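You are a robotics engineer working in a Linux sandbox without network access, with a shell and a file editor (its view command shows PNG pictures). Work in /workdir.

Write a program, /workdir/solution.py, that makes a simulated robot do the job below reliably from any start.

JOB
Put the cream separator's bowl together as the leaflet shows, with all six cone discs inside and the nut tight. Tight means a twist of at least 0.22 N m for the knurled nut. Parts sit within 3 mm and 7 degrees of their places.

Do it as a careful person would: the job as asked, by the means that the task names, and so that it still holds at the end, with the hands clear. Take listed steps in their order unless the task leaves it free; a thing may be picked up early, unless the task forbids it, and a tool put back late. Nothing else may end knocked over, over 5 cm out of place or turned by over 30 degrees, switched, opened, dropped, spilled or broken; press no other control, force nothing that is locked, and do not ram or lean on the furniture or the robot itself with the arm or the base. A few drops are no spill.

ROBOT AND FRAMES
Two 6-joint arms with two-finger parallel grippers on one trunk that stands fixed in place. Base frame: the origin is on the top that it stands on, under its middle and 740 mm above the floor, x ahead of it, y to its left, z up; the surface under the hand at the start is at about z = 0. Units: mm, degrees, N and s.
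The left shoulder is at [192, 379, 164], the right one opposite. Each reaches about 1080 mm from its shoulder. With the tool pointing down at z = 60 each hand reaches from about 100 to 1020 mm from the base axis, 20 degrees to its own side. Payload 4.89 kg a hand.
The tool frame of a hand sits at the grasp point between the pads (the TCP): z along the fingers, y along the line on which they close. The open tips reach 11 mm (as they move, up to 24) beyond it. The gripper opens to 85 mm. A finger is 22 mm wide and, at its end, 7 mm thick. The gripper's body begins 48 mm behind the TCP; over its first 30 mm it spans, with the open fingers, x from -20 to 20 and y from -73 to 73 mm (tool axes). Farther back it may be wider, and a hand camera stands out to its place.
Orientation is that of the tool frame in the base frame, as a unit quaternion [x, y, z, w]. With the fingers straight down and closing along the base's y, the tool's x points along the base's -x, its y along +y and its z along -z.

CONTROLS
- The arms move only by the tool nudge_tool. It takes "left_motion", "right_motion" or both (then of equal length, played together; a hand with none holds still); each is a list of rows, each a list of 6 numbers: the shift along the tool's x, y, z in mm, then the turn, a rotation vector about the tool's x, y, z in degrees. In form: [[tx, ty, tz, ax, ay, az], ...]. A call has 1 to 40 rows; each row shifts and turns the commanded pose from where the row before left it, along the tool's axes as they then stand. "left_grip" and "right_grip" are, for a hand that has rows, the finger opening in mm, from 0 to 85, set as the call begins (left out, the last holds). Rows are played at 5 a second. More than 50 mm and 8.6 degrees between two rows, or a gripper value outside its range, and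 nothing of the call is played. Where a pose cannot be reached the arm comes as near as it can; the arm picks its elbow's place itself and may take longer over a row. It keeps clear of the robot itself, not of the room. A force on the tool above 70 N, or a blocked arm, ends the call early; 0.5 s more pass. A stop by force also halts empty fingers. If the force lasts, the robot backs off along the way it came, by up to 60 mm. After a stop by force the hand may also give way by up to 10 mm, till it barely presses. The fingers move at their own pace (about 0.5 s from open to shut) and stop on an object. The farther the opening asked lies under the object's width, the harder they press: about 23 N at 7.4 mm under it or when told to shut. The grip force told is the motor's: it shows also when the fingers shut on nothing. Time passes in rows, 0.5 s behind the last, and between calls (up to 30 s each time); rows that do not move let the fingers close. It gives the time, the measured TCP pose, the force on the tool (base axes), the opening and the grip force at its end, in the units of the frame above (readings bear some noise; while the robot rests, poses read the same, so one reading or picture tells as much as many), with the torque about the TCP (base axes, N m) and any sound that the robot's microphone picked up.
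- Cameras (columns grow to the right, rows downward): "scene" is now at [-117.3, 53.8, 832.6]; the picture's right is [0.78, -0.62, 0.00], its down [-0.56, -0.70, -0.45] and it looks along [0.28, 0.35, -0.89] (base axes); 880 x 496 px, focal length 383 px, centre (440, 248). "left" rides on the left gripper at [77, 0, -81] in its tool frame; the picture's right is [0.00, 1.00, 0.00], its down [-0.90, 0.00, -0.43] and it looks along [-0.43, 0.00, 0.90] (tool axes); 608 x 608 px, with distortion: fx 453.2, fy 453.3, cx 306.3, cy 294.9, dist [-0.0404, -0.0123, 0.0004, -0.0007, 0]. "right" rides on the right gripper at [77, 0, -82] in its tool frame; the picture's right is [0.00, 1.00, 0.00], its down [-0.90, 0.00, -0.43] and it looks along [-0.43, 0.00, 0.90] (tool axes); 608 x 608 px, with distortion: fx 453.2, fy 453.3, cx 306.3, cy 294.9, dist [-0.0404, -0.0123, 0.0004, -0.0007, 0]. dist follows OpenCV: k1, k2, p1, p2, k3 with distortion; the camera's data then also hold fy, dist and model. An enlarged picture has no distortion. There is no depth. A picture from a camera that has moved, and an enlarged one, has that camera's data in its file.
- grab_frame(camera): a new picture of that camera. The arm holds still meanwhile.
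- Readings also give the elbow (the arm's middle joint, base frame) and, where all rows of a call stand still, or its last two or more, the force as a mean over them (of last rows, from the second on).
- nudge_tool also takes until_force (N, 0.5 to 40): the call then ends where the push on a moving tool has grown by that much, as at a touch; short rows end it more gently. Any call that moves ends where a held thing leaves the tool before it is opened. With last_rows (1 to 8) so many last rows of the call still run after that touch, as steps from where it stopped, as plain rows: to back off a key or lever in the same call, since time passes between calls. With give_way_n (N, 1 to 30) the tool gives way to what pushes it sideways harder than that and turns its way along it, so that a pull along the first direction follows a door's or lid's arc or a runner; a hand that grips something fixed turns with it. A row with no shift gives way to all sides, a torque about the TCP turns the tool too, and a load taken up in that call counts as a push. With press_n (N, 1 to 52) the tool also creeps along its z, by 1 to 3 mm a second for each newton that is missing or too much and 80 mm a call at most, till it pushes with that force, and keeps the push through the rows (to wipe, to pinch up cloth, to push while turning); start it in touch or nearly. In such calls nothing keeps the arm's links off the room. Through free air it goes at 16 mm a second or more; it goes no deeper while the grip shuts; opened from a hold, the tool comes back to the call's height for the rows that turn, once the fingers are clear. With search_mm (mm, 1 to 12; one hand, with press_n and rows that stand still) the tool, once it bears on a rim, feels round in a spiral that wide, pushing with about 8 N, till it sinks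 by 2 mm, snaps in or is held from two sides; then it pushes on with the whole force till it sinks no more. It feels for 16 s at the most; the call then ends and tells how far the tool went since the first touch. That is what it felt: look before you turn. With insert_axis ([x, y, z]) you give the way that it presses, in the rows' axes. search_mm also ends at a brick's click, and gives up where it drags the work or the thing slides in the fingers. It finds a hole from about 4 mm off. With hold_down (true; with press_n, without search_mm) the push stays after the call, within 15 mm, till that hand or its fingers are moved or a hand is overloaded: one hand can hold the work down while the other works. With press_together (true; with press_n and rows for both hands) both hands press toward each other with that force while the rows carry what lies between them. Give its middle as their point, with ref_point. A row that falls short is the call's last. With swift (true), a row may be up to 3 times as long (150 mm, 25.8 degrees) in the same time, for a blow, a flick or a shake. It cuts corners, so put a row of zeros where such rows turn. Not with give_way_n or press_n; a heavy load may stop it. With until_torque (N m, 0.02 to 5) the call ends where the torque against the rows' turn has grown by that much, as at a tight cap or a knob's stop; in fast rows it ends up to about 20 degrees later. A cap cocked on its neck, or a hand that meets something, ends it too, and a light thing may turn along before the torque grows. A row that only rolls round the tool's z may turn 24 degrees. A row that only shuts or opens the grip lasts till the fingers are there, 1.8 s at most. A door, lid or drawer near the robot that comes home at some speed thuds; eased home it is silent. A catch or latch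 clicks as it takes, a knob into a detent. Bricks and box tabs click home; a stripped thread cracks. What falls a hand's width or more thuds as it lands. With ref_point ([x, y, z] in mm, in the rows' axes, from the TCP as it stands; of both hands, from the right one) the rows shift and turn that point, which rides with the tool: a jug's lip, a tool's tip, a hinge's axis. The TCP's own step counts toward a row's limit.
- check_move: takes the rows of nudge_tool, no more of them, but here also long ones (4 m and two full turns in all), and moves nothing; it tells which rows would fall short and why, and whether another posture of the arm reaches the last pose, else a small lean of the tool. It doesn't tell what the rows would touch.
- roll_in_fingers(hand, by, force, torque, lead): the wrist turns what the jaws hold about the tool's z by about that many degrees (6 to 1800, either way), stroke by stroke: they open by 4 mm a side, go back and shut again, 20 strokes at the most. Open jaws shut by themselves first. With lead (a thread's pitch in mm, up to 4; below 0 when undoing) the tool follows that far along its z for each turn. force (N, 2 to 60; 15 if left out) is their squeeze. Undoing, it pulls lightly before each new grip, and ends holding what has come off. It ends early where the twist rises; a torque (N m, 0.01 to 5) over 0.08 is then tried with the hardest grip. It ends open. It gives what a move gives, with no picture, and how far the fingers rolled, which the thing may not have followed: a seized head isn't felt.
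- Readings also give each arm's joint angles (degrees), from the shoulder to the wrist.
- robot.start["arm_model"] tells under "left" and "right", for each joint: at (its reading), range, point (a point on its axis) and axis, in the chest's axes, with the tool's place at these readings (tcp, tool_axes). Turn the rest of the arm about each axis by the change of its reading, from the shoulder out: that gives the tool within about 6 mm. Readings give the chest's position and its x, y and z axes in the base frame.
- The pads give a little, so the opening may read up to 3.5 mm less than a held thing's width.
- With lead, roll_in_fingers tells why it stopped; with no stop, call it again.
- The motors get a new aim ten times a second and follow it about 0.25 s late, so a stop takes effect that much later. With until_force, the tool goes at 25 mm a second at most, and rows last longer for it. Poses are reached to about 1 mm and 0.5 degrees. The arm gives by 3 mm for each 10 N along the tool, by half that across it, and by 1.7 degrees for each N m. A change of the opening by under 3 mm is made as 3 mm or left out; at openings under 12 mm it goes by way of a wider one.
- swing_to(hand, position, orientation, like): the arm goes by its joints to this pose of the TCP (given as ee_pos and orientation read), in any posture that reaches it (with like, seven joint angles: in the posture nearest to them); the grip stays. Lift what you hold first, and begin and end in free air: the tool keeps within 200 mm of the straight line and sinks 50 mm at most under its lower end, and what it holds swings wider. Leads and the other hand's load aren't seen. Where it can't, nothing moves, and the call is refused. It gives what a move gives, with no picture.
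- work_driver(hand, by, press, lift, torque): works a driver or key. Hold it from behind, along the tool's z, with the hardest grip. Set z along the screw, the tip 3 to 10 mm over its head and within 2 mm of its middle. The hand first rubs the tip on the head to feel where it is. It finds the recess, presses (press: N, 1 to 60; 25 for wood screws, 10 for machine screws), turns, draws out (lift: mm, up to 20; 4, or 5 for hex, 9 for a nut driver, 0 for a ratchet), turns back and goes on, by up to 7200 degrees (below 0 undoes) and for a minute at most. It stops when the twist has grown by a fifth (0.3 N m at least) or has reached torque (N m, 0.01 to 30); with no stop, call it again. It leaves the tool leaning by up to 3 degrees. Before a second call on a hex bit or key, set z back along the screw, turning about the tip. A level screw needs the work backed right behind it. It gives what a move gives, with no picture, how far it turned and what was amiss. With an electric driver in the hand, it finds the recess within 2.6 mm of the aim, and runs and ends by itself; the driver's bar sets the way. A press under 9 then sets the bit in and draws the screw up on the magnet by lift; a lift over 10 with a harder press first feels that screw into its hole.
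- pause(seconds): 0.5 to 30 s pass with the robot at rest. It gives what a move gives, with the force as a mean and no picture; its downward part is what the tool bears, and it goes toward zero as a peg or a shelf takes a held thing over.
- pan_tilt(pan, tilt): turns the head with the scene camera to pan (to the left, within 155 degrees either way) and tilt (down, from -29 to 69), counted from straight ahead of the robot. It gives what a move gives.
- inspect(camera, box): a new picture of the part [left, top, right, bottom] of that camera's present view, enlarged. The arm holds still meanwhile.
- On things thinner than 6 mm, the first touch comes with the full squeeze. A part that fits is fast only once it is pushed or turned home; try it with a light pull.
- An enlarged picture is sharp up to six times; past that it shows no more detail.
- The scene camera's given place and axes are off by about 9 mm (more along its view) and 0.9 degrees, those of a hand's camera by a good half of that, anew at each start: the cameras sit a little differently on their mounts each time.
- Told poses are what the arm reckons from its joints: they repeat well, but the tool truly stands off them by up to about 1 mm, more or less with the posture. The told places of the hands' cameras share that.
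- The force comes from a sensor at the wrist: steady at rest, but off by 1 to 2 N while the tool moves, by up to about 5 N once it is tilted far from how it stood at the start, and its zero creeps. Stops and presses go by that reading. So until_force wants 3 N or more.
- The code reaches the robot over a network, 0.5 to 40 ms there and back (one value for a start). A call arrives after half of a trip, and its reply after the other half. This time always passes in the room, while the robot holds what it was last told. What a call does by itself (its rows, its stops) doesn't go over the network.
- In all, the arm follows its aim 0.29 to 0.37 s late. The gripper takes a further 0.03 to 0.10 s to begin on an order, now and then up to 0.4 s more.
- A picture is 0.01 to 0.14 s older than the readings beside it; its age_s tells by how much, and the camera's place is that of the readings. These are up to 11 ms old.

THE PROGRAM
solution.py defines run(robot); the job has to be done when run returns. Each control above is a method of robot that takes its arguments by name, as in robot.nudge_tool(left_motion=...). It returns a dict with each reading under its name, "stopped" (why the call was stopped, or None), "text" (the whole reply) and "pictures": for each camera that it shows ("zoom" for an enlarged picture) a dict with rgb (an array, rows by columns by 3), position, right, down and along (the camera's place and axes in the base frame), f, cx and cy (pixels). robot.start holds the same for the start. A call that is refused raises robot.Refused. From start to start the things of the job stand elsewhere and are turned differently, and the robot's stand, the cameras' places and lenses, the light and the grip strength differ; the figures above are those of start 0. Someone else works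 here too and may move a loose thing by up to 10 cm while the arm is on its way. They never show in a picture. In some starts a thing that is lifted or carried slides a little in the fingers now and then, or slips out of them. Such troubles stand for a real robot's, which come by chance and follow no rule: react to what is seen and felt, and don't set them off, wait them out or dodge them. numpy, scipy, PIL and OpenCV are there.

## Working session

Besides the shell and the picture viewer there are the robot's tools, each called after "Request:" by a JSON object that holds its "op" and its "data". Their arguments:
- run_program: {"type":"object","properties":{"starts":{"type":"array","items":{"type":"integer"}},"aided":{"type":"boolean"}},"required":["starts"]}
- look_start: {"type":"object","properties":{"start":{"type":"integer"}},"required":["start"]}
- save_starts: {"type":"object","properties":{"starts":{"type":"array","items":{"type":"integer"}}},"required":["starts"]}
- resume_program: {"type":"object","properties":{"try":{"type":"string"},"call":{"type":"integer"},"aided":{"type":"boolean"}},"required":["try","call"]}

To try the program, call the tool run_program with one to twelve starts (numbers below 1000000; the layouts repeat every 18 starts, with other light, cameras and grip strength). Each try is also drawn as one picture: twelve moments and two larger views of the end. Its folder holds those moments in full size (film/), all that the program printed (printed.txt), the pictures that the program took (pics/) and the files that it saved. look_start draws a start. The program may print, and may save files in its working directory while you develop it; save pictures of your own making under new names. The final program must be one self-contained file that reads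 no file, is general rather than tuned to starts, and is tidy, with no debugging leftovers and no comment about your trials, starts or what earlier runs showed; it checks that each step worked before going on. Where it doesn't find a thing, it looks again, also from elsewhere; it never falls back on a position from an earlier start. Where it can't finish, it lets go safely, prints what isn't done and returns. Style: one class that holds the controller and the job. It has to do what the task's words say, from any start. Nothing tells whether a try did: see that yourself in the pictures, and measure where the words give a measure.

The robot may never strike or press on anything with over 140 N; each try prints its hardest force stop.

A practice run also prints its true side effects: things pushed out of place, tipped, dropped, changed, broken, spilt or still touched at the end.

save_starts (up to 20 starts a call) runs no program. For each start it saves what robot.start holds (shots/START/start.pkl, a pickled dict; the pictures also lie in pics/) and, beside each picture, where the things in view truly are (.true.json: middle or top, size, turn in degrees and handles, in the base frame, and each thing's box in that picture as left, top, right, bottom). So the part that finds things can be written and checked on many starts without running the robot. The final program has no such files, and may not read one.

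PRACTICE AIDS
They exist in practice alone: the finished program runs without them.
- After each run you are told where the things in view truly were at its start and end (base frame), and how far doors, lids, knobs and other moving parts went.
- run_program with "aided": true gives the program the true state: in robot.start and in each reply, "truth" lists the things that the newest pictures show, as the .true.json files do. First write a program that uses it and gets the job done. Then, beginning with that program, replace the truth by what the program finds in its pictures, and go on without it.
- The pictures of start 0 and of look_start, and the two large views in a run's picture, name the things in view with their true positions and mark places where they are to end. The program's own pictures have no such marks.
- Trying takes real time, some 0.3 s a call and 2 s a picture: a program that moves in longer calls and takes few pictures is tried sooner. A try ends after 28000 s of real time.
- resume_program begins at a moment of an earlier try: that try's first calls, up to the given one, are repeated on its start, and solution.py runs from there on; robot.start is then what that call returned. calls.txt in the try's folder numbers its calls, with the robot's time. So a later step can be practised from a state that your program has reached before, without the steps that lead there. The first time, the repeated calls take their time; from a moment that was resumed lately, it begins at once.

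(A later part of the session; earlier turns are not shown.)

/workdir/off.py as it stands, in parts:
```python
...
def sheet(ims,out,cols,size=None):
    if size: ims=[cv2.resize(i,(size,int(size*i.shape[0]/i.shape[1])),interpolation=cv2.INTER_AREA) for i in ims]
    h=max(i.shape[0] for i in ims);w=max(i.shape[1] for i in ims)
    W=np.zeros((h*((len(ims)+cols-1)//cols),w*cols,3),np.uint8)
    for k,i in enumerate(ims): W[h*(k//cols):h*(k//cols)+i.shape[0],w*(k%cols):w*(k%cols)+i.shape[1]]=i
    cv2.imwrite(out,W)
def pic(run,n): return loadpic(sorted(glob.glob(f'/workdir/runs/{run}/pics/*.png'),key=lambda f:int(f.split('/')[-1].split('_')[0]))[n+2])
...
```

View /workdir/runs/035_start310/film.png

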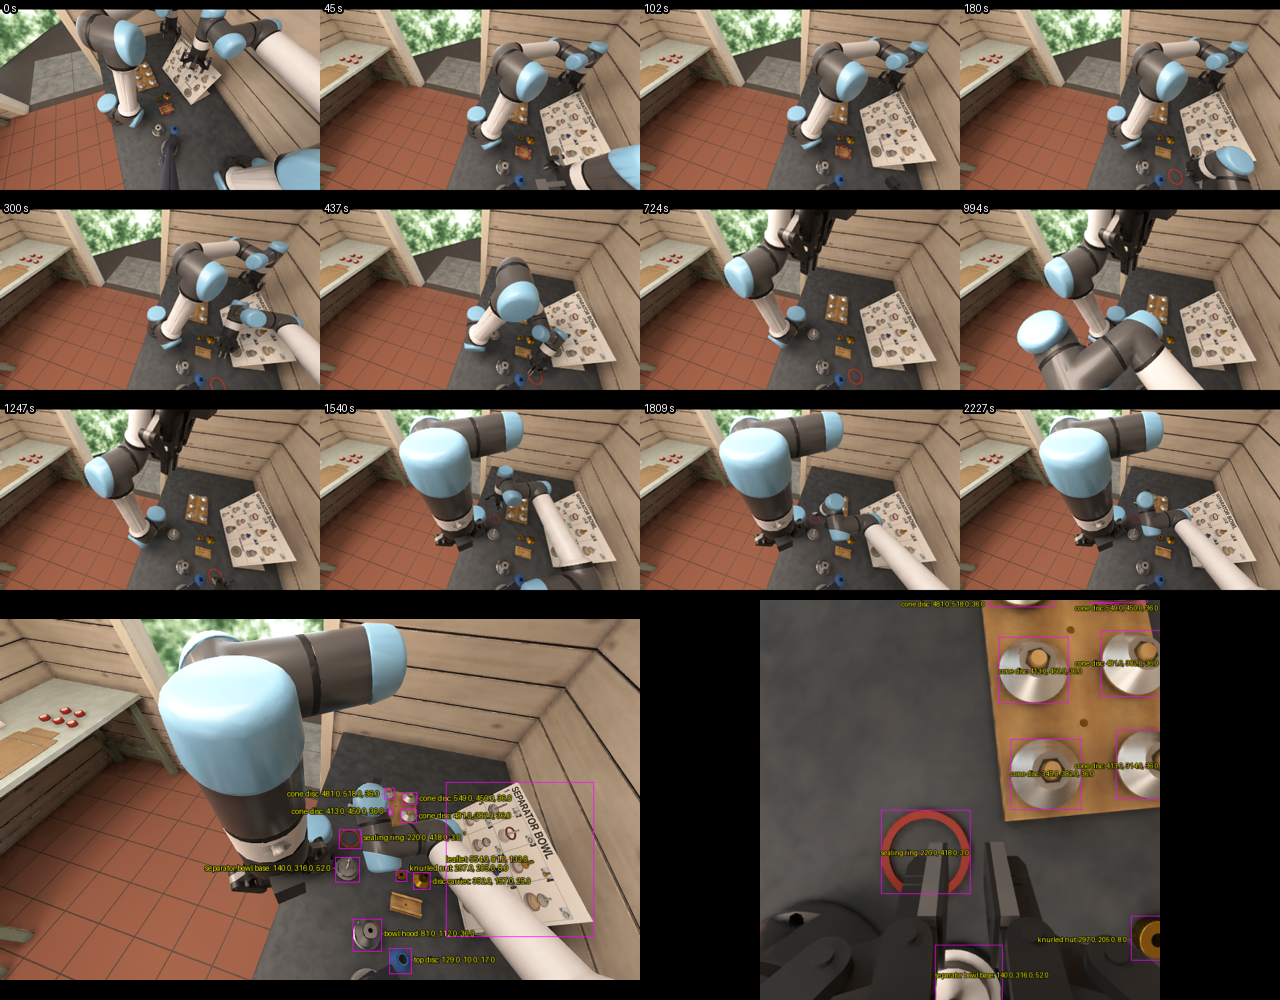

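```bash
cd /workdir && grep "^NOTE\|^TAKE\|^BOWL\|^TROUBLE" runs/035_start310/log.txt | sed 's/| truth.*//; s/cone([^)]*)[0-9.]* //g' | cut -c1-200 | uniq | sed -n 5,40p; cat surv.py; ls shots | tr '\n' ' '
```

```text
NOTE top(123,4,0)0.95 nut(292,203,0)0.90 seal(243,116,14)0.88 disc(350,154,0)0.87 hood(78,115,0)0.87 missing ['base']
NOTE top(129,14,0)0.96 nut(301,215,0)0.91 seal(251,126,14)0.87 hood(80,119,0)0.85 disc(358,166,0)0.65 missing ['base']
TROUBLE no clear way for the right hand 
NOTE top(129,14,0)0.96 seal(253,124,14)0.91 nut(301,215,0)0.91 hood(80,119,0)0.85 disc(360,161,0)0.76 missing ['base']
NOTE top(129,14,0)0.96 seal(253,124,14)0.91 nut(301,215,0)0.91 hood(78,114,0)0.87 disc(360,161,0)0.76 missing ['base']
NOTE top(129,14,0)0.96 seal(253,124,14)0.91 nut(301,215,0)0.91 hood(78,115,0)0.88 disc(360,161,0)0.76 missing ['base']
NOTE top(129,14,0)0.96 seal(253,124,14)0.91 nut(301,215,0)0.91 hood(78,115,0)0.88 disc(360,161,0)0.76 base(304,473,107)0.61 missing []
TAKE right sealing ring [253.4 123.6  14. ]
TAKE right sealing ring [220. -20.   0.]
TAKE right sealing ring [199.8 -60.5   0. ]
TAKE right sealing ring [199.9 -60.    0. ]
TROUBLE neither hand can get the sealing ring onto the spindle 
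TAKE right sealing ring [220.4 -20.4   0. ]
TROUBLE the fingers met something 5 mm above their hold on the sealing ring 
TAKE left sealing ring [219.8 -20.2   0. ]
TAKE right sealing ring [220.2 -20.4   0. ]
TAKE left sealing ring [219.8 -19.8   0. ]
TAKE right sealing ring [220.4 -20.6   0. ]
TAKE left sealing ring [198.7 -59.5   0. ]
TROUBLE neither hand can get the sealing ring onto the spindle 
TAKE right sealing ring [220.1 -20.1   0. ]
TAKE left sealing ring [220.  -19.8   0. ]
TROUBLE no clear way for the left hand 
TAKE right sealing ring [219.4 -19.3   0. ]
TAKE left sealing ring [199.9 -59.9   0. ]
TAKE right sealing ring [220.2 -20.3   0. ]
TAKE left sealing ring [199.9 -60.1   0. ]
TAKE right sealing ring [219.7 -20.2   0. ]
TROUBLE neither hand can get the sealing ring onto the spindle 
TAKE left sealing ring [200.7 -60.    0. ]
TAKE right sealing ring [219.9 -19.9   0. ]
TAKE left sealing ring [199.5 -60.8   0. ]
TROUBLE no clear way for the left hand 
TAKE right sealing ring [ 58.5 239.8   0. ]
TROUBLE the sealing ring met something on its way down 
TAKE right sealing ring [220.1 420.4   0. ]
# survey from a real run's first pictures, against the truth
import sys,pickle,glob,os
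exec(compile(''.join(open(f'/workdir/src/{f}.py').read() for f in ('p1_geo','p2_vision','p2b_room','p3_arm','p4_job')),'bowl','exec'))
from off import pic,metas,sheet
np.set_printoptions(precision=1,suppress=True,linewidth=200)
LAY=pickle.load(open('/workdir/layouts.pkl','rb'))
class Rb:
    class Refused(Exception): pass
    def __init__(s,run):
        s.n=int(run.split('start')[1]);s.start=pickle.load(open(f'/workdir/shots/{s.n}/start.pkl','rb'));s.run=run;s.k=0
    def pan_tilt(s,pan,tilt): return {'head pan, tilt':(pan,tilt)}
    def grab_frame(s,camera): s.k+=1;return {'pictures':{'scene':pic(s.run,s.k)}}
def surveyed(run):
    c=BowlAssembler(Rb(run));c.survey();return c
if __name__=='__main__':
  for run in sys.argv[1:]:
    run=os.path.basename(run)
    if not os.path.exists(f"shots/{run.split('start')[1]}"): continue
    c=surveyed(run);t=[t for t in LAY[c.robot.n%18] if t['name']=='leaflet'][0]
    print(run,'L',c.robot.n%18,'leaflet err',c.leaflet[:2,3]-t['centre'][:2],'dyaw %.1f'%wrap(yaw_of(c.leaflet)-t['yaw'],180),[(round(float(np.degrees(np.arctan2(s.normal[1],s.normal[0])))),round(float(s.offset)),int(s.wall)) for s in c.sides],flush=True)
0 1 10 11 12 13 14 15 16 17 2 217 219 220 221 222 223 224 225 228 230 232 233 256 257 258 259 260 264 268 269 3 4 5 6 7 8 9 
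```

```bash
cd /workdir && cat > /tmp/t.py <<'EOF'
import sys; sys.path.insert(0,'/workdir')
import off,cv2
ims=[off.pic('035_start323',n)['rgb'][:,:,::-1] for n in (1,2,3)]
off.sheet(ims+[cv2.imread(sorted(__import__('glob').glob('/workdir/runs/035_start323/film/*'))[1])],'/tmp/a.png',2,800)
EOF
python3 /tmp/t.py; ls runs/035_start323/film | head -20; grep -n "leant\|hardest" runs/0[23][0-9]_*/log.txt | grep leant | sed 's/F \[.*\[\x27the/[the/' | cut -c1-220 | head -30
```

```text
00_0s.png
01_14s.png
02_77s.png
03_109s.png
04_145s.png
05_194s.png
06_272s.png
07_345s.png
08_436s.png
09_554s.png
10_763s.png
11_846s.png
runs/035_start323/log.txt:22:  #16 t38.4 (6) r rows12  [643.7, 77.9, 358.8] [  30.   42.   31.   72.   90. -111.] [the right forearm leant on something, up to 28 N', 'stops so far: 1']
runs/035_start323/log.txt:24:  #17 t39.5 (2) r rows2  [643.7, 77.9, 358.8] [  30.   42.   31.   72.   90. -111.] [the right forearm leant on something, up to 15 N', 'stops so far: 1']
runs/035_start323/log.txt:40:  #21 t69.5 (16) l rows40  [-2.7, 242.1, 710.1] [ 64. -12.  30.  18.  90.   0.] [the right forearm leant on something, up to 17 N', 'stops so far: 1']
runs/035_start323/log.txt:41:  #22 t70.4 (1) l rows1  [-2.8, 242.2, 710.1] [ 64. -12.  30.  18.  90.   0.] [the right forearm leant on something, up to 11 N', 'stops so far: 1']
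runs/035_start323/log.txt:42:  #23 t73.9 (4) r rows14  [242.4, 213.7, 188.7] [  62.   24.   84.  108.   90. -109.] [the right forearm leant on something, up to 11 N', 'stops so far: 1']
runs/035_start323/log.txt:561:  #215 t524.5 (19) r rows35  [-48.0, -263.1, 709.4] [ 80. -12.  30.  18.  90.  -0.] [the right forearm leant on something, up to 45 N', 'hardest press of base, trunk or arm so far: 45 N', 's
runs/035_start323/log.txt:562:  #216 t526.5 (3) r rows1  [-56.2, -257.1, 707.9] [ 84. -11.  30.  19.  90.   4.] [the right forearm leant on something, up to 74 N', 'hardest press of base, trunk or arm so far: 74 N', 'sto
```

View /tmp/a.png

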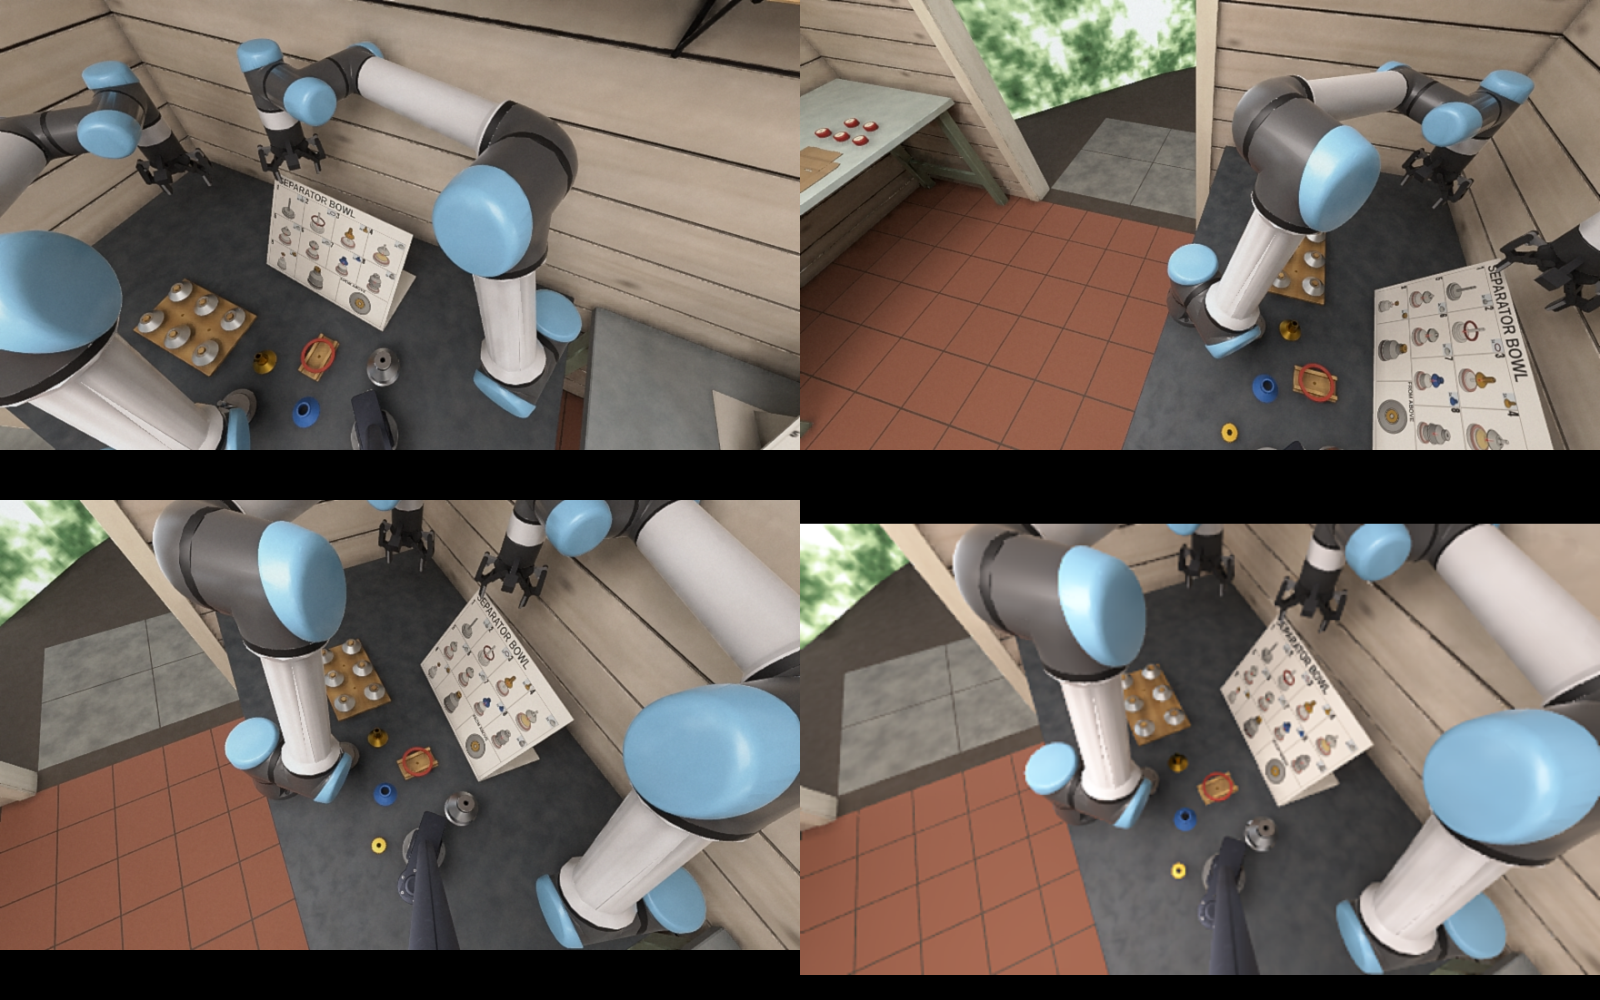

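```bash
cd /workdir && wc -l src/*.py && cat src/p1_geo.py src/p2b_room.py
```

```text
    86 src/p1_geo.py
   466 src/p2_vision.py
    69 src/p2b_room.py
   206 src/p3_arm.py
  1018 src/p4_job.py
  1845 total
"""Puts a cream separator's bowl together with two arms: ring, carrier, six discs, top disc, hood and nut.

The parts are found by fitting their edges to the pictures. Each one is measured again in the fingers, set on the
spindle under a force guard and checked in its seat. Moves are planned round the room with a model of both arms.
Units are mm, degrees and N; poses are 4x4 matrices in the base frame.
"""
from contextlib import suppress
from itertools import chain
from types import SimpleNamespace as Record

import cv2
import numpy as np
from scipy.optimize import least_squares
from scipy.sparse.csgraph import dijkstra
from scipy.spatial.distance import cdist
from scipy.spatial.transform import Rotation

# ------------------------------------------------------------------------------------------------------ geometry

UP = np.array([0.0, 0.0, 1.0])


def frame(position=(0, 0, 0), turn=(0, 0, 0)):
    """A pose from a position and a rotation vector."""
    pose = np.eye(4)
    pose[:3, :3] = Rotation.from_rotvec(turn, degrees=True).as_matrix()
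    pose[:3, 3] = position
    return pose


def upright(position, yaw=0.0):
    return frame(position, (0, 0, yaw))


def raised(pose, height):
    return frame(height * UP) @ pose


def apply(pose, points):
    return points @ pose[:3, :3].T + pose[:3, 3]


def apply_each(poses, points):
    return points @ poses[:, :3, :3].transpose(0, 2, 1) + poses[:, None, :3, 3]


def inverse(pose):
    return np.linalg.inv(pose)


def turn_of(pose):
    return Rotation.from_matrix(pose[:3, :3]).as_rotvec(degrees=True)


def yaw_of(pose):
    return np.degrees(np.arctan2(pose[1, 0], pose[0, 0]))


def lean_of(pose):
    return np.degrees(np.arccos(np.clip(pose[2, 2], -1, 1)))


def apart(first, second):
    """The level distance between two poses."""
    return np.linalg.norm(first[:2, 3] - second[:2, 3])


def heading(degrees):
    """Level unit vectors for these azimuths."""
    angle = np.radians(degrees)
    return np.stack([np.cos(angle), np.sin(angle), 0 * angle], axis=-1)


def unit(vectors):
    return vectors / (np.linalg.norm(vectors, axis=-1, keepdims=True) + 1e-12)


def wrap(angle, period=360.0):
    return (angle + period / 2) % period - period / 2


def grid(*axes):
    """Every combination of the values along the axes, one to a row."""
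    return np.stack(np.meshgrid(*axes, indexing='ij'), axis=-1).reshape(-1, len(axes)).astype(float)


def bench_masks(view, cells, centres, radii):
    """Which ground cells show bare bench top and which show something else; those behind the spheres are neither."""
    shown = in_picture(view, cells)
    shown[shown] = ~behind_spheres(view.pose[:3, 3], cells[shown], centres, radii)
    colours = pick(view, view.smooth, cells)
    bench = np.median(colours[shown & (cells[:, 0] > 0) & (np.linalg.norm(cells, axis=1) < 330)], axis=0)
    ratio = np.log((colours + 5) / (bench + 5))
    bare = (abs(ratio.mean(axis=1)) < 0.45) & (np.ptp(ratio, axis=1) < 0.2)
    return shown & bare, shown & ~bare


def find_sides(views, centres, radii):
    """The bench's four sides, from wide pictures: each one's outward normal, its offset and whether it is a wall."""
    step = 8.0
    axis = np.arange(-900, 1400, step)
    cells = grid(axis, axis, [0])
    bare, other = np.any([bench_masks(view, cells, centres, radii) for view in views], axis=0).reshape(2, len(axis), -1)
    top = cv2.morphologyEx(bare.astype(np.uint8), cv2.MORPH_OPEN, np.ones((7, 7), np.uint8))
    labels = cv2.connectedComponents(top)[1].ravel()
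    top = (labels == np.bincount(labels[(labels > 0) & (np.linalg.norm(cells, axis=1) < 400)]).argmax())
    rim = cells[top & (cv2.dilate((other & ~bare).astype(np.uint8), np.ones((3, 3), np.uint8)).ravel() > 0)]

    def straightness(azimuth):
        return sum((np.histogram(rim @ normal, np.arange(-2000, 2000, 12.0))[0] ** 2.0).sum()
                   for normal in heading(azimuth + np.array([0, 90])))

    sides = []
    for normal in heading(max(np.arange(0, 90, 0.5), key=straightness) + np.arange(0, 360, 90)):
        offsets = np.arange(*np.percentile(cells[top] @ normal, [90, 100]), 4.0)
        counts = (abs(rim @ normal - offsets[:, None]) < 10).sum(axis=1)
        offset, robot = offsets[counts.argmax()] + step / 2, max(normal @ place for place in SHOULDER.values())
        sides.append(Record(normal=normal, offset=max(offset, robot + 70),
                            wall=counts.max() >= 30 and offset > robot + 165))
    return sides


def find_leaflet(views, centres, radii):
    """The pose of the standing leaflet, a bright sheet with bare bench along its foot, and how well it fits."""
    across, rise = grid(np.linspace(-0.93, 0.93, 9), [0.06, 0.25, 0.5, 0.75, 0.94]).T
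    beside, low = grid([-1.08, 1.08], [0.03, 0.12, 0.22, 0.32]).T
    across, rise = np.r_[across, beside, np.linspace(-0.95, 0.95, 10)], np.r_[rise, low, np.full(10, -0.05)]
    heights = rise * LEAFLET.height
    marks = np.c_[across * LEAFLET.half_width, heights * np.tan(LEAFLET.lean) - LEAFLET.half_depth, heights]
    paper = (abs(across) < 1) & (rise > 0)
    layers = []
    for view in views:
        rays = np.c_[(grid(*map(np.arange, view.size)) - view.centre) / view.f, np.ones(view.size.prod())]
        hidden = behind_spheres(np.zeros(3), 5000 * rays[::4], apply(inverse(view.pose), centres), radii).repeat(4)
        brightness = np.log(cv2.medianBlur(view.smooth.min(axis=2), 5) + 5)
        bench = np.median(pick(view, brightness, grid(np.arange(80, 400, 20), np.arange(-100, 250, 20), [0])))
        layers.append((2 * (brightness - bench - 0.6)).clip(-1, 1) * ~hidden.reshape(view.size).T)

    def scores(trials):
        facing = heading(trials[:, 2])[:, None]
        points = marks[:, :1] * facing + marks[:, 1:2] * np.cross(UP, facing) + marks[:, 2:] * UP
        points[..., :2] += trials[:, None, :2]
        values = sum(pick(view, layer, points) * in_picture(view, points) for view, layer in zip(views, layers))
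        return (values[:, paper].mean(axis=1) - values[:, ~paper].mean(axis=1)) / (2 * len(views))

    trials = grid(np.arange(0, 900, 16), np.arange(-500, 700, 16), np.arange(-30, 31, 5))
    trials[:, 2] += np.degrees(np.arctan2(trials[:, 1], trials[:, 0]))
    trials = np.vstack([trials - [0, 0, turn] for turn in (90, 150)])
    best = trials[np.concatenate([scores(some) for some in np.array_split(trials, 20)]).argmax()]
    trials = best + grid(np.arange(-20, 21, 4), np.arange(-20, 21, 4), np.arange(-6, 7))
    values = scores(trials)
    x, y, yaw = trials[values > values.max() - 0.01].mean(axis=0)
    return upright((x, y, 0), yaw), values.max()
```

Request:
{"op": "save_starts", "data": {"starts": [323,310,303]}}

```text
shots/323: start.pkl, pics/000_scene.true.json, pics/000_right.true.json, pics/000_left.true.json
shots/310: start.pkl, pics/000_scene.true.json, pics/000_right.true.json, pics/000_left.true.json
shots/303: start.pkl, pics/000_scene.true.json, pics/000_right.true.json, pics/000_left.true.json
```

```bash
cd /workdir && cat src/p2_vision.py
```

```text
# ----------------------------------------------------------------------------------------------------- the parts

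CELL = 0.25   # grain of the parts' cross sections


def steps_round(solid):
    """Stacked cylinders (radius, top) that enclose a cross section."""
    radii = np.maximum.accumulate((solid * np.arange(solid.shape[1])).max(axis=1)[::-1])[::-1]
    steps, top = [], 0
    while radii[top]:
        radius, top = radii[top], np.count_nonzero(radii > 0.8 * radii[top])
        steps.append((radius * CELL, top * CELL))
    return steps


def turned_part(name, colour, section, rims, face, limbs=(), hexagons=(), tilts=(0, -15, -25), rests=(0,),
                lying=90, reversible=False, **grip):
    """A part with its cross section (radius, height), of whose corners the rims show as circles and the limbs as
    outlines up to the next corner. Hexagons are (apothem, height); face is a circle that shows the colour."""
    solid = np.zeros((int(110 / CELL), int(45 / CELL)), np.uint8)
    cv2.fillPoly(solid, [np.round(np.array(section) / CELL).astype(np.int32)], 1)
    radius, height = np.max(section, axis=0)
    return Record(name=name, colour=colour, face=face, hexagons=hexagons, radius=radius, height=height,
                  rims=[section[i] for i in rims], limbs=[(section[i], section[i + 1]) for i in limbs],
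                  section=np.array(section), solid=cv2.erode(solid, np.ones((3, 3), np.uint8)), bulk=steps_round(solid),
                  tilts=tilts, rests=rests, lying=lying, reversible=reversible, **grip)


def altered(part, **changes):
    return Record(**{**vars(part), **changes})


# Handling: a part is taken at its point `hold`, where it is `width` thick, `depth` back from the fingertips and with
# the tool at one of the `tilts`. `rests` are the heights at which it may wait on the bench, and `lying` is its lean
# when it lies on its side. A `reversible` part looks the same either way up.
BASE = turned_part(
    'base', 'steel', [(0, 0), (43, 0), (43, 13.8), (33.5, 14), (33.5, 19), (31.3, 24), (5.8, 24), (5.8, 101.5),
                      (5, 103), (0, 103)], rims=[2, 3, 5, 8], limbs=[6], face=(20, 24),
    hold=(0, 0, 60), depth=12, width=12)
RING = turned_part(
    'sealing ring', 'red', [(34.1, 0), (42, 0), (42, 4.4), (41.4, 5), (34.1, 5)], rims=[0, 2, 4], face=(38, 5),
    hold=(0, 38, 2.0), depth=3.2, width=8, tilts=(45,), rests=(14, 0), reversible=True)
CARRIER = turned_part(
    'disc carrier', 'brass', [(6.5, 0), (29, 0), (29, 1.4), (14.8, 17), (9.4, 17), (9.4, 45), (7.8, 49), (6.5, 49)],
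    rims=[2, 3, 7], limbs=[2], hexagons=[(7.8, 49), (9.5, 17)], face=(22, 9.2),
    hold=(0, 0, 34.5), depth=12, width=19, lying=112)
DISC = turned_part(
    'cone disc', 'steel', [(28, 0), (31, 0), (31, 2), (16, 19.1), (9.9, 19.1), (9.9, 16), (15, 16)],
    rims=[2, 3], limbs=[2], hexagons=[(9.9, 19.1)], face=(23.5, 10.6),
    hold=(0, 0, 1), depth=4, width=62, rests=(27, 12, 0))
TOP_DISC = turned_part(
    'top disc', 'blue', [(28, 0), (31, 0), (31, 2), (16, 19.2), (15, 19.2), (15, 32.5), (14.5, 33), (11.7, 33),
                         (11.7, 16)], rims=[2, 5, 7], limbs=[2, 4], face=(23.5, 10.6),
    hold=(0, 0, 27), depth=6, width=30, lying=117)
HOOD = turned_part(
    'hood', 'steel', [(35, 0), (42, 0), (42, 3.1), (37.8, 3.1), (37.8, 36), (20.4, 56), (20.4, 71), (19.5, 72),
                      (6.7, 72), (6.7, 67), (18, 56), (35, 35)], rims=[2, 4, 5, 6, 8], limbs=[3, 4, 5], face=(13, 72),
    hold=(0, 0, 64.5), depth=7.5, width=41, lying=97)
NUT = turned_part(
    'nut', 'brass', [(6.3, 0), (17, 0.5), (17.3, 13.5), (16.4, 15), (6.3, 15)], rims=[1, 3, 4], face=(11, 15),
    hold=(0, 0, 9), depth=6, width=34, reversible=True)
PARTS = (BASE, RING, CARRIER, DISC, TOP_DISC, HOOD, NUT)

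# The leaflet's steps: each part with the height of its foot in the finished bowl.
STEPS = [(RING, 14.0), (CARRIER, 24.0), *((DISC, 26.0 + 3.8 * index) for index in range(6)), (TOP_DISC, 49.0),
         (HOOD, 19.0), (NUT, 91.0)]
LEAFLET = Record(half_width=210.0, half_depth=97.0, height=265.0, lean=np.radians(30))


def tip_reach(opening):
    """How far the fingertips stand out beyond the TCP at this opening."""
    return np.sqrt(57.0 ** 2 - (opening / 2 - 5) ** 2) - 32


def bowl_after(count):
    """The base with the parts of the first steps on it, as one part."""
    bowl = altered(BASE)
    for part, foot in STEPS[:count]:
        bowl.rims = bowl.rims + [(r, z + foot) for r, z in part.rims]
        bowl.limbs = bowl.limbs + [((r0, z0 + foot), (r1, z1 + foot)) for (r0, z0), (r1, z1) in part.limbs]
        bowl.solid = bowl.solid | np.roll(part.solid, round(foot / CELL), axis=0)
        bowl.bulk = steps_round(bowl.solid)
        bowl.hold = (0, 0, np.clip(foot + part.height + 14, bowl.hold[2], 100))
        if part is RING or part is HOOD:
            bowl.colour, bowl.face = part.colour, (part.face[0], part.face[1] + foot)
    return bowl


BOWLS = [bowl_after(count) for count in range(len(STEPS) + 1)]


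def guide_of(bowl, part):
    """The bowl with only the edges of what guides a part on: the carrier's hexagon for a disc, else the spindle."""
    if part is DISC:
        return altered(bowl, rims=[(6.5, 73)], limbs=[], hexagons=[(7.8, 73), (9.5, 69)])
    return altered(bowl, rims=BASE.rims[-1:], limbs=BASE.limbs)


def with_all_edges(part):
    """The part with those edges too that show only when it doesn't stand upright."""
    corners = [tuple(corner) for corner in part.section if corner[0] > 0]
    limbs = [(low, high) for low, high in zip(corners, corners[1:]) if high[1] > low[1] + 4]
    return altered(part, rims=corners, limbs=limbs)


def surface_of(part):
    """The corners of a part's cross section, turned once round its axis."""
    return heading(np.arange(0, 361, 15))[:, None] * part.section[:, :1] + part.section[:, 1:] * UP


def turned_over(part, pose):
    return pose @ frame(part.height * UP, (180, 0, 0))


def has_fallen(pose):
    return lean_of(pose) > 20


def middle_of(part, pose):
    return apply(pose, part.height / 2 * UP)


def heights_of(part, pose):
    """The heights of a part's lowest and highest points."""
    radii, along = part.section.T
    centres, spread = pose[2, 3] + along * pose[2, 2], radii * np.hypot(*pose[2, :2])
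    return (centres - spread).min(), (centres + spread).max()


def at_rest(part, pose):
    """The pose in which a part comes to rest on the bench from this one: upright, on its side or upside down."""
    tip = min(np.array([0, part.lying, 180]) - lean_of(pose), key=abs)
    middle = middle_of(part, pose)
    pose = frame(middle, tip * unit(np.cross(UP, pose[:3, 2]))) @ frame(-middle) @ pose
    return raised(pose, -heights_of(part, pose)[0])


def cylinders_round(part, pose):
    """Standing cylinders (x, y, radius, top) that enclose a part."""
    x, y, _ = middle_of(part, pose)
    if has_fallen(pose):
        return [(x, y, np.hypot(part.radius, part.height / 2), heights_of(part, pose)[1])]
    return [(x, y, radius, pose[2, 3] + top) for radius, top in part.bulk]


def stand_under(part, pose):
    """Standing cylinders that enclose the board, and for a disc the peg, on which a part waits."""
    x, y, height = pose[:3, 3]
    if part.rests[0] == 0 or abs(height - part.rests[0]) > 3 or lean_of(pose) > 6:
        return []
    return [(x, y, 62, 13), (x, y, 14, 47)] if part is DISC else [(x, y, 62, 13)]


def spheres_round(part, pose):
    """Spheres (x, y, z, radius) round the foot of a part."""
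    centres = apply(pose, (part.radius - 6) * heading(np.arange(0, 360, 45)) + 8 * UP)
    return np.c_[centres, np.full(8, 12.0)]


def gap_to_leaflet(points, pose):
    """The gap to the leaflet: a board that leans back, along its pose's y, over its foot plate."""
    across, depth, height = np.moveaxis(apply(inverse(pose), points), -1, 0)
    face = height * np.sin(LEAFLET.lean) - (depth + LEAFLET.half_depth) * np.cos(LEAFLET.lean)
    return np.max([abs(across) - LEAFLET.half_width, face, depth - LEAFLET.half_depth, height - LEAFLET.height], axis=0)


# -------------------------------------------------------------------------------------------------------- vision

def make_view(picture, pose=None, tool=None, opening=None):
    """A picture with its camera's pose and, for a hand's camera, with that hand's pose and opening."""
    if pose is None:
        pose = np.eye(4)
        pose[:3] = np.c_[picture['right'], picture['down'], picture['along'], picture['position']]
    image = picture['rgb'].astype(np.float32)
    gain = 90 / max(np.median(image), 40)
    image *= gain
    return Record(image=image, smooth=cv2.GaussianBlur(image, (0, 0), 0.8), size=np.array(image.shape[1::-1]),
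                  pose=pose, f=picture['f'], centre=np.array([picture['cx'], picture['cy']]) - 0.5,
                  glare=245 * gain, tool=tool, opening=opening, fields={})


def project(view, points):
    local = (points - view.pose[:3, 3]) @ view.pose[:3, :3]
    return local[..., :2] / np.maximum(local[..., 2:], 1e-3) * view.f + view.centre


def pixels_per_mm(view, point):
    return view.f / max((point - view.pose[:3, 3]) @ view.pose[:3, 2], 1.0)


def in_picture(view, points, border=4):
    pixels = project(view, points)
    return np.all((pixels > border) & (pixels < view.size - 1 - border), axis=-1)


def pick(view, layer, points):
    """The values of a picture-sized layer where the points show."""
    pixels = np.rint(project(view, points).clip(0, view.size - 1)).astype(int)
    return layer[pixels[..., 1], pixels[..., 0]]


def behind_spheres(eye, points, centres, radii):
    """Which points the spheres hide from the eye."""
    rays, depths, hidden = unit(points - eye), np.linalg.norm(points - eye, axis=1), np.zeros(len(points), bool)
    for centre, radius in zip(centres - eye, radii):
        along = rays @ centre
        hidden |= (centre @ centre - along ** 2 < radius ** 2) & (along > 0) & (along < depths)
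    return hidden


def in_sight(view, points, solids):
    """Which points the camera sees past the solids (pairs of part and pose) and past its own fingers."""
    eye = view.pose[:3, 3]
    seen = in_picture(view, points)
    rays = points[:, None] + unit(eye - points)[:, None] * np.arange(1.0, 130, 0.8)[:, None]
    for part, pose in solids:
        local = apply(inverse(pose), rays)
        column = (np.hypot(local[..., 0], local[..., 1]) / CELL + 0.5).astype(int)
        row = np.floor(local[..., 2] / CELL + 0.5).astype(int)
        rows, columns = part.solid.shape
        seen &= ~((row > 0) & part.solid[row.clip(0, rows - 1), column.clip(0, columns - 1)]).any(axis=1)
    if view.tool is not None:
        depths = np.minimum(np.arange(60.0, 150, 2), np.linalg.norm(points - eye, axis=1)[:, None])
        x, y, z = np.moveaxis(apply(inverse(view.tool), eye + unit(points - eye)[:, None] * depths[..., None]), -1, 0)
        out, back = abs(y) - view.opening / 2, tip_reach(view.opening) - z
        seen &= ~((abs(x) < 13) & (back > -2) & (out > -1) & (out < 10 + 0.6 * back)).any(axis=1)
    return seen


def outline(part, eye, spacing):
    """Points and tangents along a part's edges as seen from the eye, all in the part's own frame."""
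    points, tangents = [], []
    for radius, height in part.rims:
        angles = np.linspace(0, 360, int(12 + 22 * np.sqrt(radius) / spacing), endpoint=False)
        points.append(radius * heading(angles) + height * UP)
        tangents.append(heading(angles + 90))
    for apothem, height in part.hexagons:
        angles, along = grid(np.arange(0, 360, 60), np.linspace(-0.45, 0.45, 2 + int(8 / spacing))).T
        points.append(apothem * (heading(angles) + along[:, None] * heading(angles + 90)) + height * UP)
        tangents.append(heading(angles + 90))
    for (r0, z0), (r1, z1) in part.limbs:
        cosine = (r0 + (r1 - r0) / (z1 - z0) * (eye[2] - z0)) / (np.hypot(*eye[:2]) + 1e-9)
        if abs(cosine) < 0.9:
            for side in heading(np.degrees(np.arctan2(eye[1], eye[0]) + np.arccos(cosine) * np.array([-1, 1]))):
                low, high = r0 * side + z0 * UP, r1 * side + z1 * UP
                shares = np.linspace(0.15, 0.85, 2 + int((z1 - z0) / spacing / 3))[:, None]
                points.append(low + shares * (high - low))
                tangents.append(0 * shares + unit(high - low))
    return np.vstack(points), np.vstack(tangents)


def edges_in_sight(view, part, pose, others=(), spacing=1.5):
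    """The visible edge points of a part, in its own frame, with their normals in the picture."""
    points, tangents = outline(part, apply(inverse(pose), view.pose[:3, 3]), spacing)
    seen = in_sight(view, apply(pose, points), [(part, pose), *others])
    points, tangents = points[seen], tangents[seen]
    along = unit(project(view, apply(pose, points + 0.1 * tangents)) - project(view, apply(pose, points)))
    return points, along[:, ::-1] * [1, -1]


def edge_field(view, blur):
    """Per pixel, the direction of the colour edge as a doubled angle, of length near 1 where it is distinct."""
    blur = max(1, round(blur))
    if blur not in view.fields:
        image = cv2.GaussianBlur(view.image, (0, 0), max(0.6, blur / 3))
        gx, gy = cv2.Scharr(image, -1, 1, 0) / 32, cv2.Scharr(image, -1, 0, 1) / 32
        xx, yy, xy = (cv2.GaussianBlur(g.sum(axis=2), (0, 0), blur) for g in (gx * gx, gy * gy, gx * gy))
        view.fields[blur] = (xx - yy + 2j * xy) / (xx + yy + 6.0 / blur)
    return view.fields[blur]


def match(view, part, typical, poses, tolerance, others=()):
    """How well a part's edges, chosen for a typical pose, lie on edges of the picture at each of the poses."""
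    points, normals = edges_in_sight(view, part, typical, others, spacing=max(1.5, 2 * tolerance))
    field = edge_field(view, tolerance * pixels_per_mm(view, typical[:3, 3]))
    wanted = (normals[:, 0] - 1j * normals[:, 1]) ** 2 / max(len(points), 1)
    return np.concatenate([pick(view, field, apply_each(some, points)) @ wanted
                           for some in np.array_split(poses, 1 + len(poses) // 1000)]).real


def nearest_edges(view, pixels, normals, reach):
    """For each pixel, the offset along its normal to the likeliest edge, and that edge's contrast."""
    offsets = np.arange(-np.ceil(reach) - 2, np.ceil(reach) + 2.1, 0.5)
    samples = (pixels[:, None] + normals[:, None] * offsets[:, None]).astype(np.float32)
    profile = cv2.remap(view.smooth, samples, None, cv2.INTER_LINEAR, borderMode=cv2.BORDER_REPLICATE)
    slope = np.linalg.norm(profile[:, 4:] - profile[:, :-4], axis=2) / 2
    before, here, after = slope[:, :-2], slope[:, 1:-1], slope[:, 2:]
    peaks = np.where((here >= before) & (here > after), here, 0)
    best = (np.sqrt(peaks.clip(0, 25)) * np.exp(-0.7 * (offsets[3:-3] / reach) ** 2)).argmax(axis=1)
    before, here, after, contrast = (values[np.arange(len(best)), best] for values in (before, here, after, peaks))
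    shift = 0.25 * (before - after) / np.minimum(before - 2 * here + after, -1e-6)
    return offsets[3:-3][best] + shift.clip(-0.5, 0.5), contrast


def refine(view, part, pose, free, others=(), reaches=(2.0, 1.2, 0.7, 0.45, 0.45)):
    """Fits the free ones of a part's three shifts and three turns to the edges; gives its pose and the share met."""
    ways = np.eye(6)[list(free)]
    nudges = [frame(0.01 * way[:3], 0.01 * way[3:]) for way in ways]
    for reach in reaches:
        if reach >= min(1.0, reaches[0]):
            points, normals = edges_in_sight(view, part, pose, others)
        if len(points) < 25:
            return pose, 0.0
        scale = pixels_per_mm(view, pose[:3, 3])
        pixels = project(view, apply(pose, points))
        offsets, contrast = nearest_edges(view, pixels, normals, max(1.5, reach * scale))
        slopes = np.stack([((project(view, apply(pose @ nudge, points)) - pixels) * normals).sum(axis=1) / 0.01
                           for nudge in nudges], axis=1)
        step = np.zeros(len(ways))
        for _ in range(4):
            weights = contrast / (contrast + 4) / (1 + ((offsets - slopes @ step) / max(0.6, 0.4 * reach * scale)) ** 2)
            step = np.linalg.solve(slopes.T * weights @ slopes + 0.02 * scale ** 2 * np.eye(len(ways)),
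                                   slopes.T * weights @ offsets)
        pose = pose @ frame(step @ ways[:, :3], step @ ways[:, 3:])
    met = (abs(offsets - slopes @ step) < max(0.7, 0.25 * scale)) & (contrast > 2.0)
    return pose, float(met.mean())


def fit(view, part, guess, spread, others=(), pivot=(0, 0, 0)):
    """The part's best pose within spread (three shifts, two turns about the pivot) of a guess, and its support."""
    free = list(np.flatnonzero(spread))
    draws = np.random.default_rng(0).uniform(-1, 1, (3000, 5)) * spread
    draws[0] = 0
    changes = np.tile(np.eye(4), (len(draws), 1, 1))
    changes[:, :3, :3] = Rotation.from_rotvec(np.c_[draws[:, 3:], np.zeros(len(draws))], degrees=True).as_matrix()
    changes[:, :3, 3] = draws[:, :3] + pivot - changes[:, :3, :3] @ np.array(pivot, float)
    poses = guess @ changes
    scores = match(view, part, guess, poses, 1.2, others)
    fits = [refine(view, part, pose, free, others) for pose in (guess, *poses[np.argsort(-scores)[:2]])]
    pose, support = max(fits, key=lambda result: result[1])
    if part.hexagons:
        spun = [pose @ upright((0, 0, 0), yaw) for yaw in range(-30, 30, 3)]
        pose = max(spun, key=lambda trial: match(view, part, trial, trial[None], 0.3, others)[0])
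        pose, support = refine(view, part, pose, free + [5], others, reaches=(0.8, 0.5, 0.4, 0.4))
    return pose, support


def could_be(view, part, colours):
    """Which of a picture's colours could be the part's. Metal may mirror or glare."""
    red, green, blue = np.moveaxis(colours, -1, 0)
    glaring = (green > view.glare) & (blue < view.glare)
    return {'blue': blue > 1.25 * red, 'red': red > 1.9 * green, 'steel': (0.75 * blue < red) & (red < 2.0 * blue),
            'brass': (1.7 * blue < red) & (red < 1.9 * green) | glaring}[part.colour]


def has_colour(view, part, pose, others=()):
    """Whether the picture shows the part's colour where its face would be."""
    points = apply(pose, part.face[0] * heading(np.arange(0, 360, 15)) + part.face[1] * UP)
    seen = points[in_sight(view, points, [(part, pose), *others])]
    return len(seen) > 0 and could_be(view, part, np.median(pick(view, view.smooth, seen), axis=0))


def likeness(view, part, pose, others=()):
    return match(view, part, pose, pose[None], 0.6, others)[0]


def points_under(view, pixels, heights):
    """The points at these heights that show at these pixels."""
    eye, rays = view.pose[:3, 3], np.c_[(pixels - view.centre) / view.f, np.ones(len(pixels))] @ view.pose[:3, :3].T
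    return eye + rays * ((heights - eye[2]) / np.minimum(rays[:, 2], -0.3))[:, None]


def poses_at(places, stance=np.eye(4)):
    poses = np.tile(stance, (len(places), 1, 1))
    poses[:, :3, 3] += places
    return poses


def peaks_of(values, reach, least):
    """The flat indices of a table's local maxima, highest first."""
    peaks = np.flatnonzero((values == cv2.dilate(values, np.ones((reach, reach)))) & (values > least))
    return peaks[np.argsort(-values.flat[peaks])]


def detect(view, parts):
    """The parts that may stand upright in a picture, best first, as records of part, pose and score."""
    found = []
    for part in parts:
        extent = np.vstack([part.radius * heading(np.arange(0, 360, 45)), part.height * UP])
        for height in part.rests:
            step = max(2.0, 3.0 * pixels_per_mm(view, points_under(view, view.centre[None], height)[0]))
            columns, rows = np.arange(0, view.size[0], step), np.arange(0, view.size[1], step)
            poses = poses_at(points_under(view, grid(columns, rows), height))
            typical = poses[len(columns) // 2 * len(rows) + len(rows) // 2]
            scores = match(view, part, typical, poses, 2.0).reshape(len(columns), len(rows))
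            for pose in poses[peaks_of(scores, 11, 0.35)[:10]]:
                if in_picture(view, apply(pose, extent)).all() and has_colour(view, part, pose):
                    pose = refine(view, part, pose, (0, 1), reaches=(3.0, 2.0, 1.0, 0.7))[0]
                    doubt = 0.0 if height == part.rests[0] else 0.15
                    found.append(Record(part=part, pose=pose, score=likeness(view, part, pose) - doubt))
    return sorted(found, key=lambda thing: -thing.score)


def colour_mask(view, part):
    """Where a picture plainly shows a part's colour, and not that of the stands, the bench or the robot."""
    red, green, blue = np.moveaxis(view.smooth, -1, 0)
    plain = {'blue': blue > 1.8 * red, 'red': red > 2.2 * blue, 'steel': green > 120,
             'brass': (green > 2 * blue) | (green > view.glare)}
    return could_be(view, part, view.smooth) & plain[part.colour]


def patches_of(view, part):
    """The places over the bench where a picture shows patches of about a part's colour and size, clearest first."""
    size = 0.75 * part.radius * pixels_per_mm(view, points_under(view, view.centre[None], 20)[0]) / 4
    mask = cv2.resize(colour_mask(view, part).astype(np.float32), None, fx=0.25, fy=0.25, interpolation=cv2.INTER_AREA)
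    contrast = cv2.GaussianBlur(mask, (0, 0), size) - cv2.GaussianBlur(mask, (0, 0), 2 * size)
    rows, columns = np.unravel_index(peaks_of(contrast, 5, 0.025), contrast.shape)
    return points_under(view, 4 * np.c_[columns, rows] + 1.5, 20)


def overlap(view, part, pose):
    """How well a part's silhouette agrees with the patch of its colour in a picture, from 0 to 1."""
    corners = np.rint(project(view, apply(pose, surface_of(part))).clip(-1e4, 1e4)).astype(np.int32)
    silhouette, mask = np.zeros(view.size[::-1], np.uint8), colour_mask(view, part)
    for before, after in zip(corners, corners[1:]):
        for index in range(len(before)):
            facet = np.array([before[index - 1], before[index], after[index], after[index - 1]])
            cv2.fillConvexPoly(silhouette, facet, 1)
    around = cv2.dilate(silhouette, np.ones((1 + 2 * int(5 * pixels_per_mm(view, pose[:3, 3])),) * 2, np.uint8))
    return (silhouette & mask).sum() / max((silhouette | around & mask).sum(), 1)


def agreement(view, part, pose):
    """How well a picture bears a pose out by edges and colour; one that is much out of sight or afloat counts less."""
    shown = in_sight(view, apply(pose, surface_of(part).reshape(-1, 3)), ()).mean()
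    afloat = max(heights_of(part, pose)[0] - 25, 0) / 100
    return (likeness(view, with_all_edges(part), pose) + overlap(view, part, pose)) / 2 * min(shown + 0.15, 1) - afloat


def slid_to(view, pose, rise):
    """The pose slid along the camera's line of sight, so that it stands this much higher."""
    ray = pose[:3, 3] - view.pose[:3, 3]
    return frame(rise * ray / ray[2]) @ pose


def fit_any_way(view, part, place):
    """The part as it may lie near a place, any way up, on the bench or on something: a record like detect's."""
    shape = with_all_edges(part)
    offsets = grid(*[np.linspace(-0.4, 0.4, 9) * part.radius] * 2, (0, 12, 26, 42))
    pixels, trials = project(view, place) + offsets[:, :2] * pixels_per_mm(view, place), []
    for lean in range(0, 91 if part.reversible else 181, 10):
        for azimuth in np.linspace(0, 360, 1 + int(30 * np.sin(np.radians(lean))), endpoint=False):
            stance = frame(turn=lean * heading(azimuth)) @ frame(-part.height / 2 * UP)
            poses = poses_at(points_under(view, pixels, offsets[:, 2] - heights_of(part, stance)[0]), stance)
            scores = match(view, shape, poses[len(poses) // 2], poses, 2.0)
            trials.append((scores.max(), poses[scores.argmax()]))
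    poses = [refine(view, shape, pose, range(5), reaches=(3.0, 3.0, 2.0, 1.2, 0.7, 0.45))[0]
             for _, pose in sorted(trials, key=lambda trial: -trial[0])[:16]]
    pose = max(poses, key=lambda pose: agreement(view, part, pose))
    lowest = heights_of(part, pose)[0]
    return Record(part=part, pose=slid_to(view, pose, -lowest * (lowest < 6)), score=agreement(view, part, pose))


def best_of(views, part, poses):
    """The pose, from about one of these, that the views bear out best, and how well. One at rest is the likelier."""
    def merit(pose):
        return np.mean([agreement(view, part, pose) for view in views])

    shape = with_all_edges(part)
    free = max([*poses, *(refine(view, shape, pose, range(5))[0] for view in views for pose in poses)], key=merit)
    resting = at_rest(part, free)
    for spread, tolerance in ((8.0, 1.2), (1.5, 0.5)):
        trials = poses_at(grid(*[np.linspace(-spread, spread, 13)] * 2, [0]), resting)
        resting = trials[sum(match(view, shape, resting, trials, tolerance) for view in views).argmax()]
    return max((free, merit(free)), (resting, merit(resting) + 0.06), key=lambda result: result[1])
```

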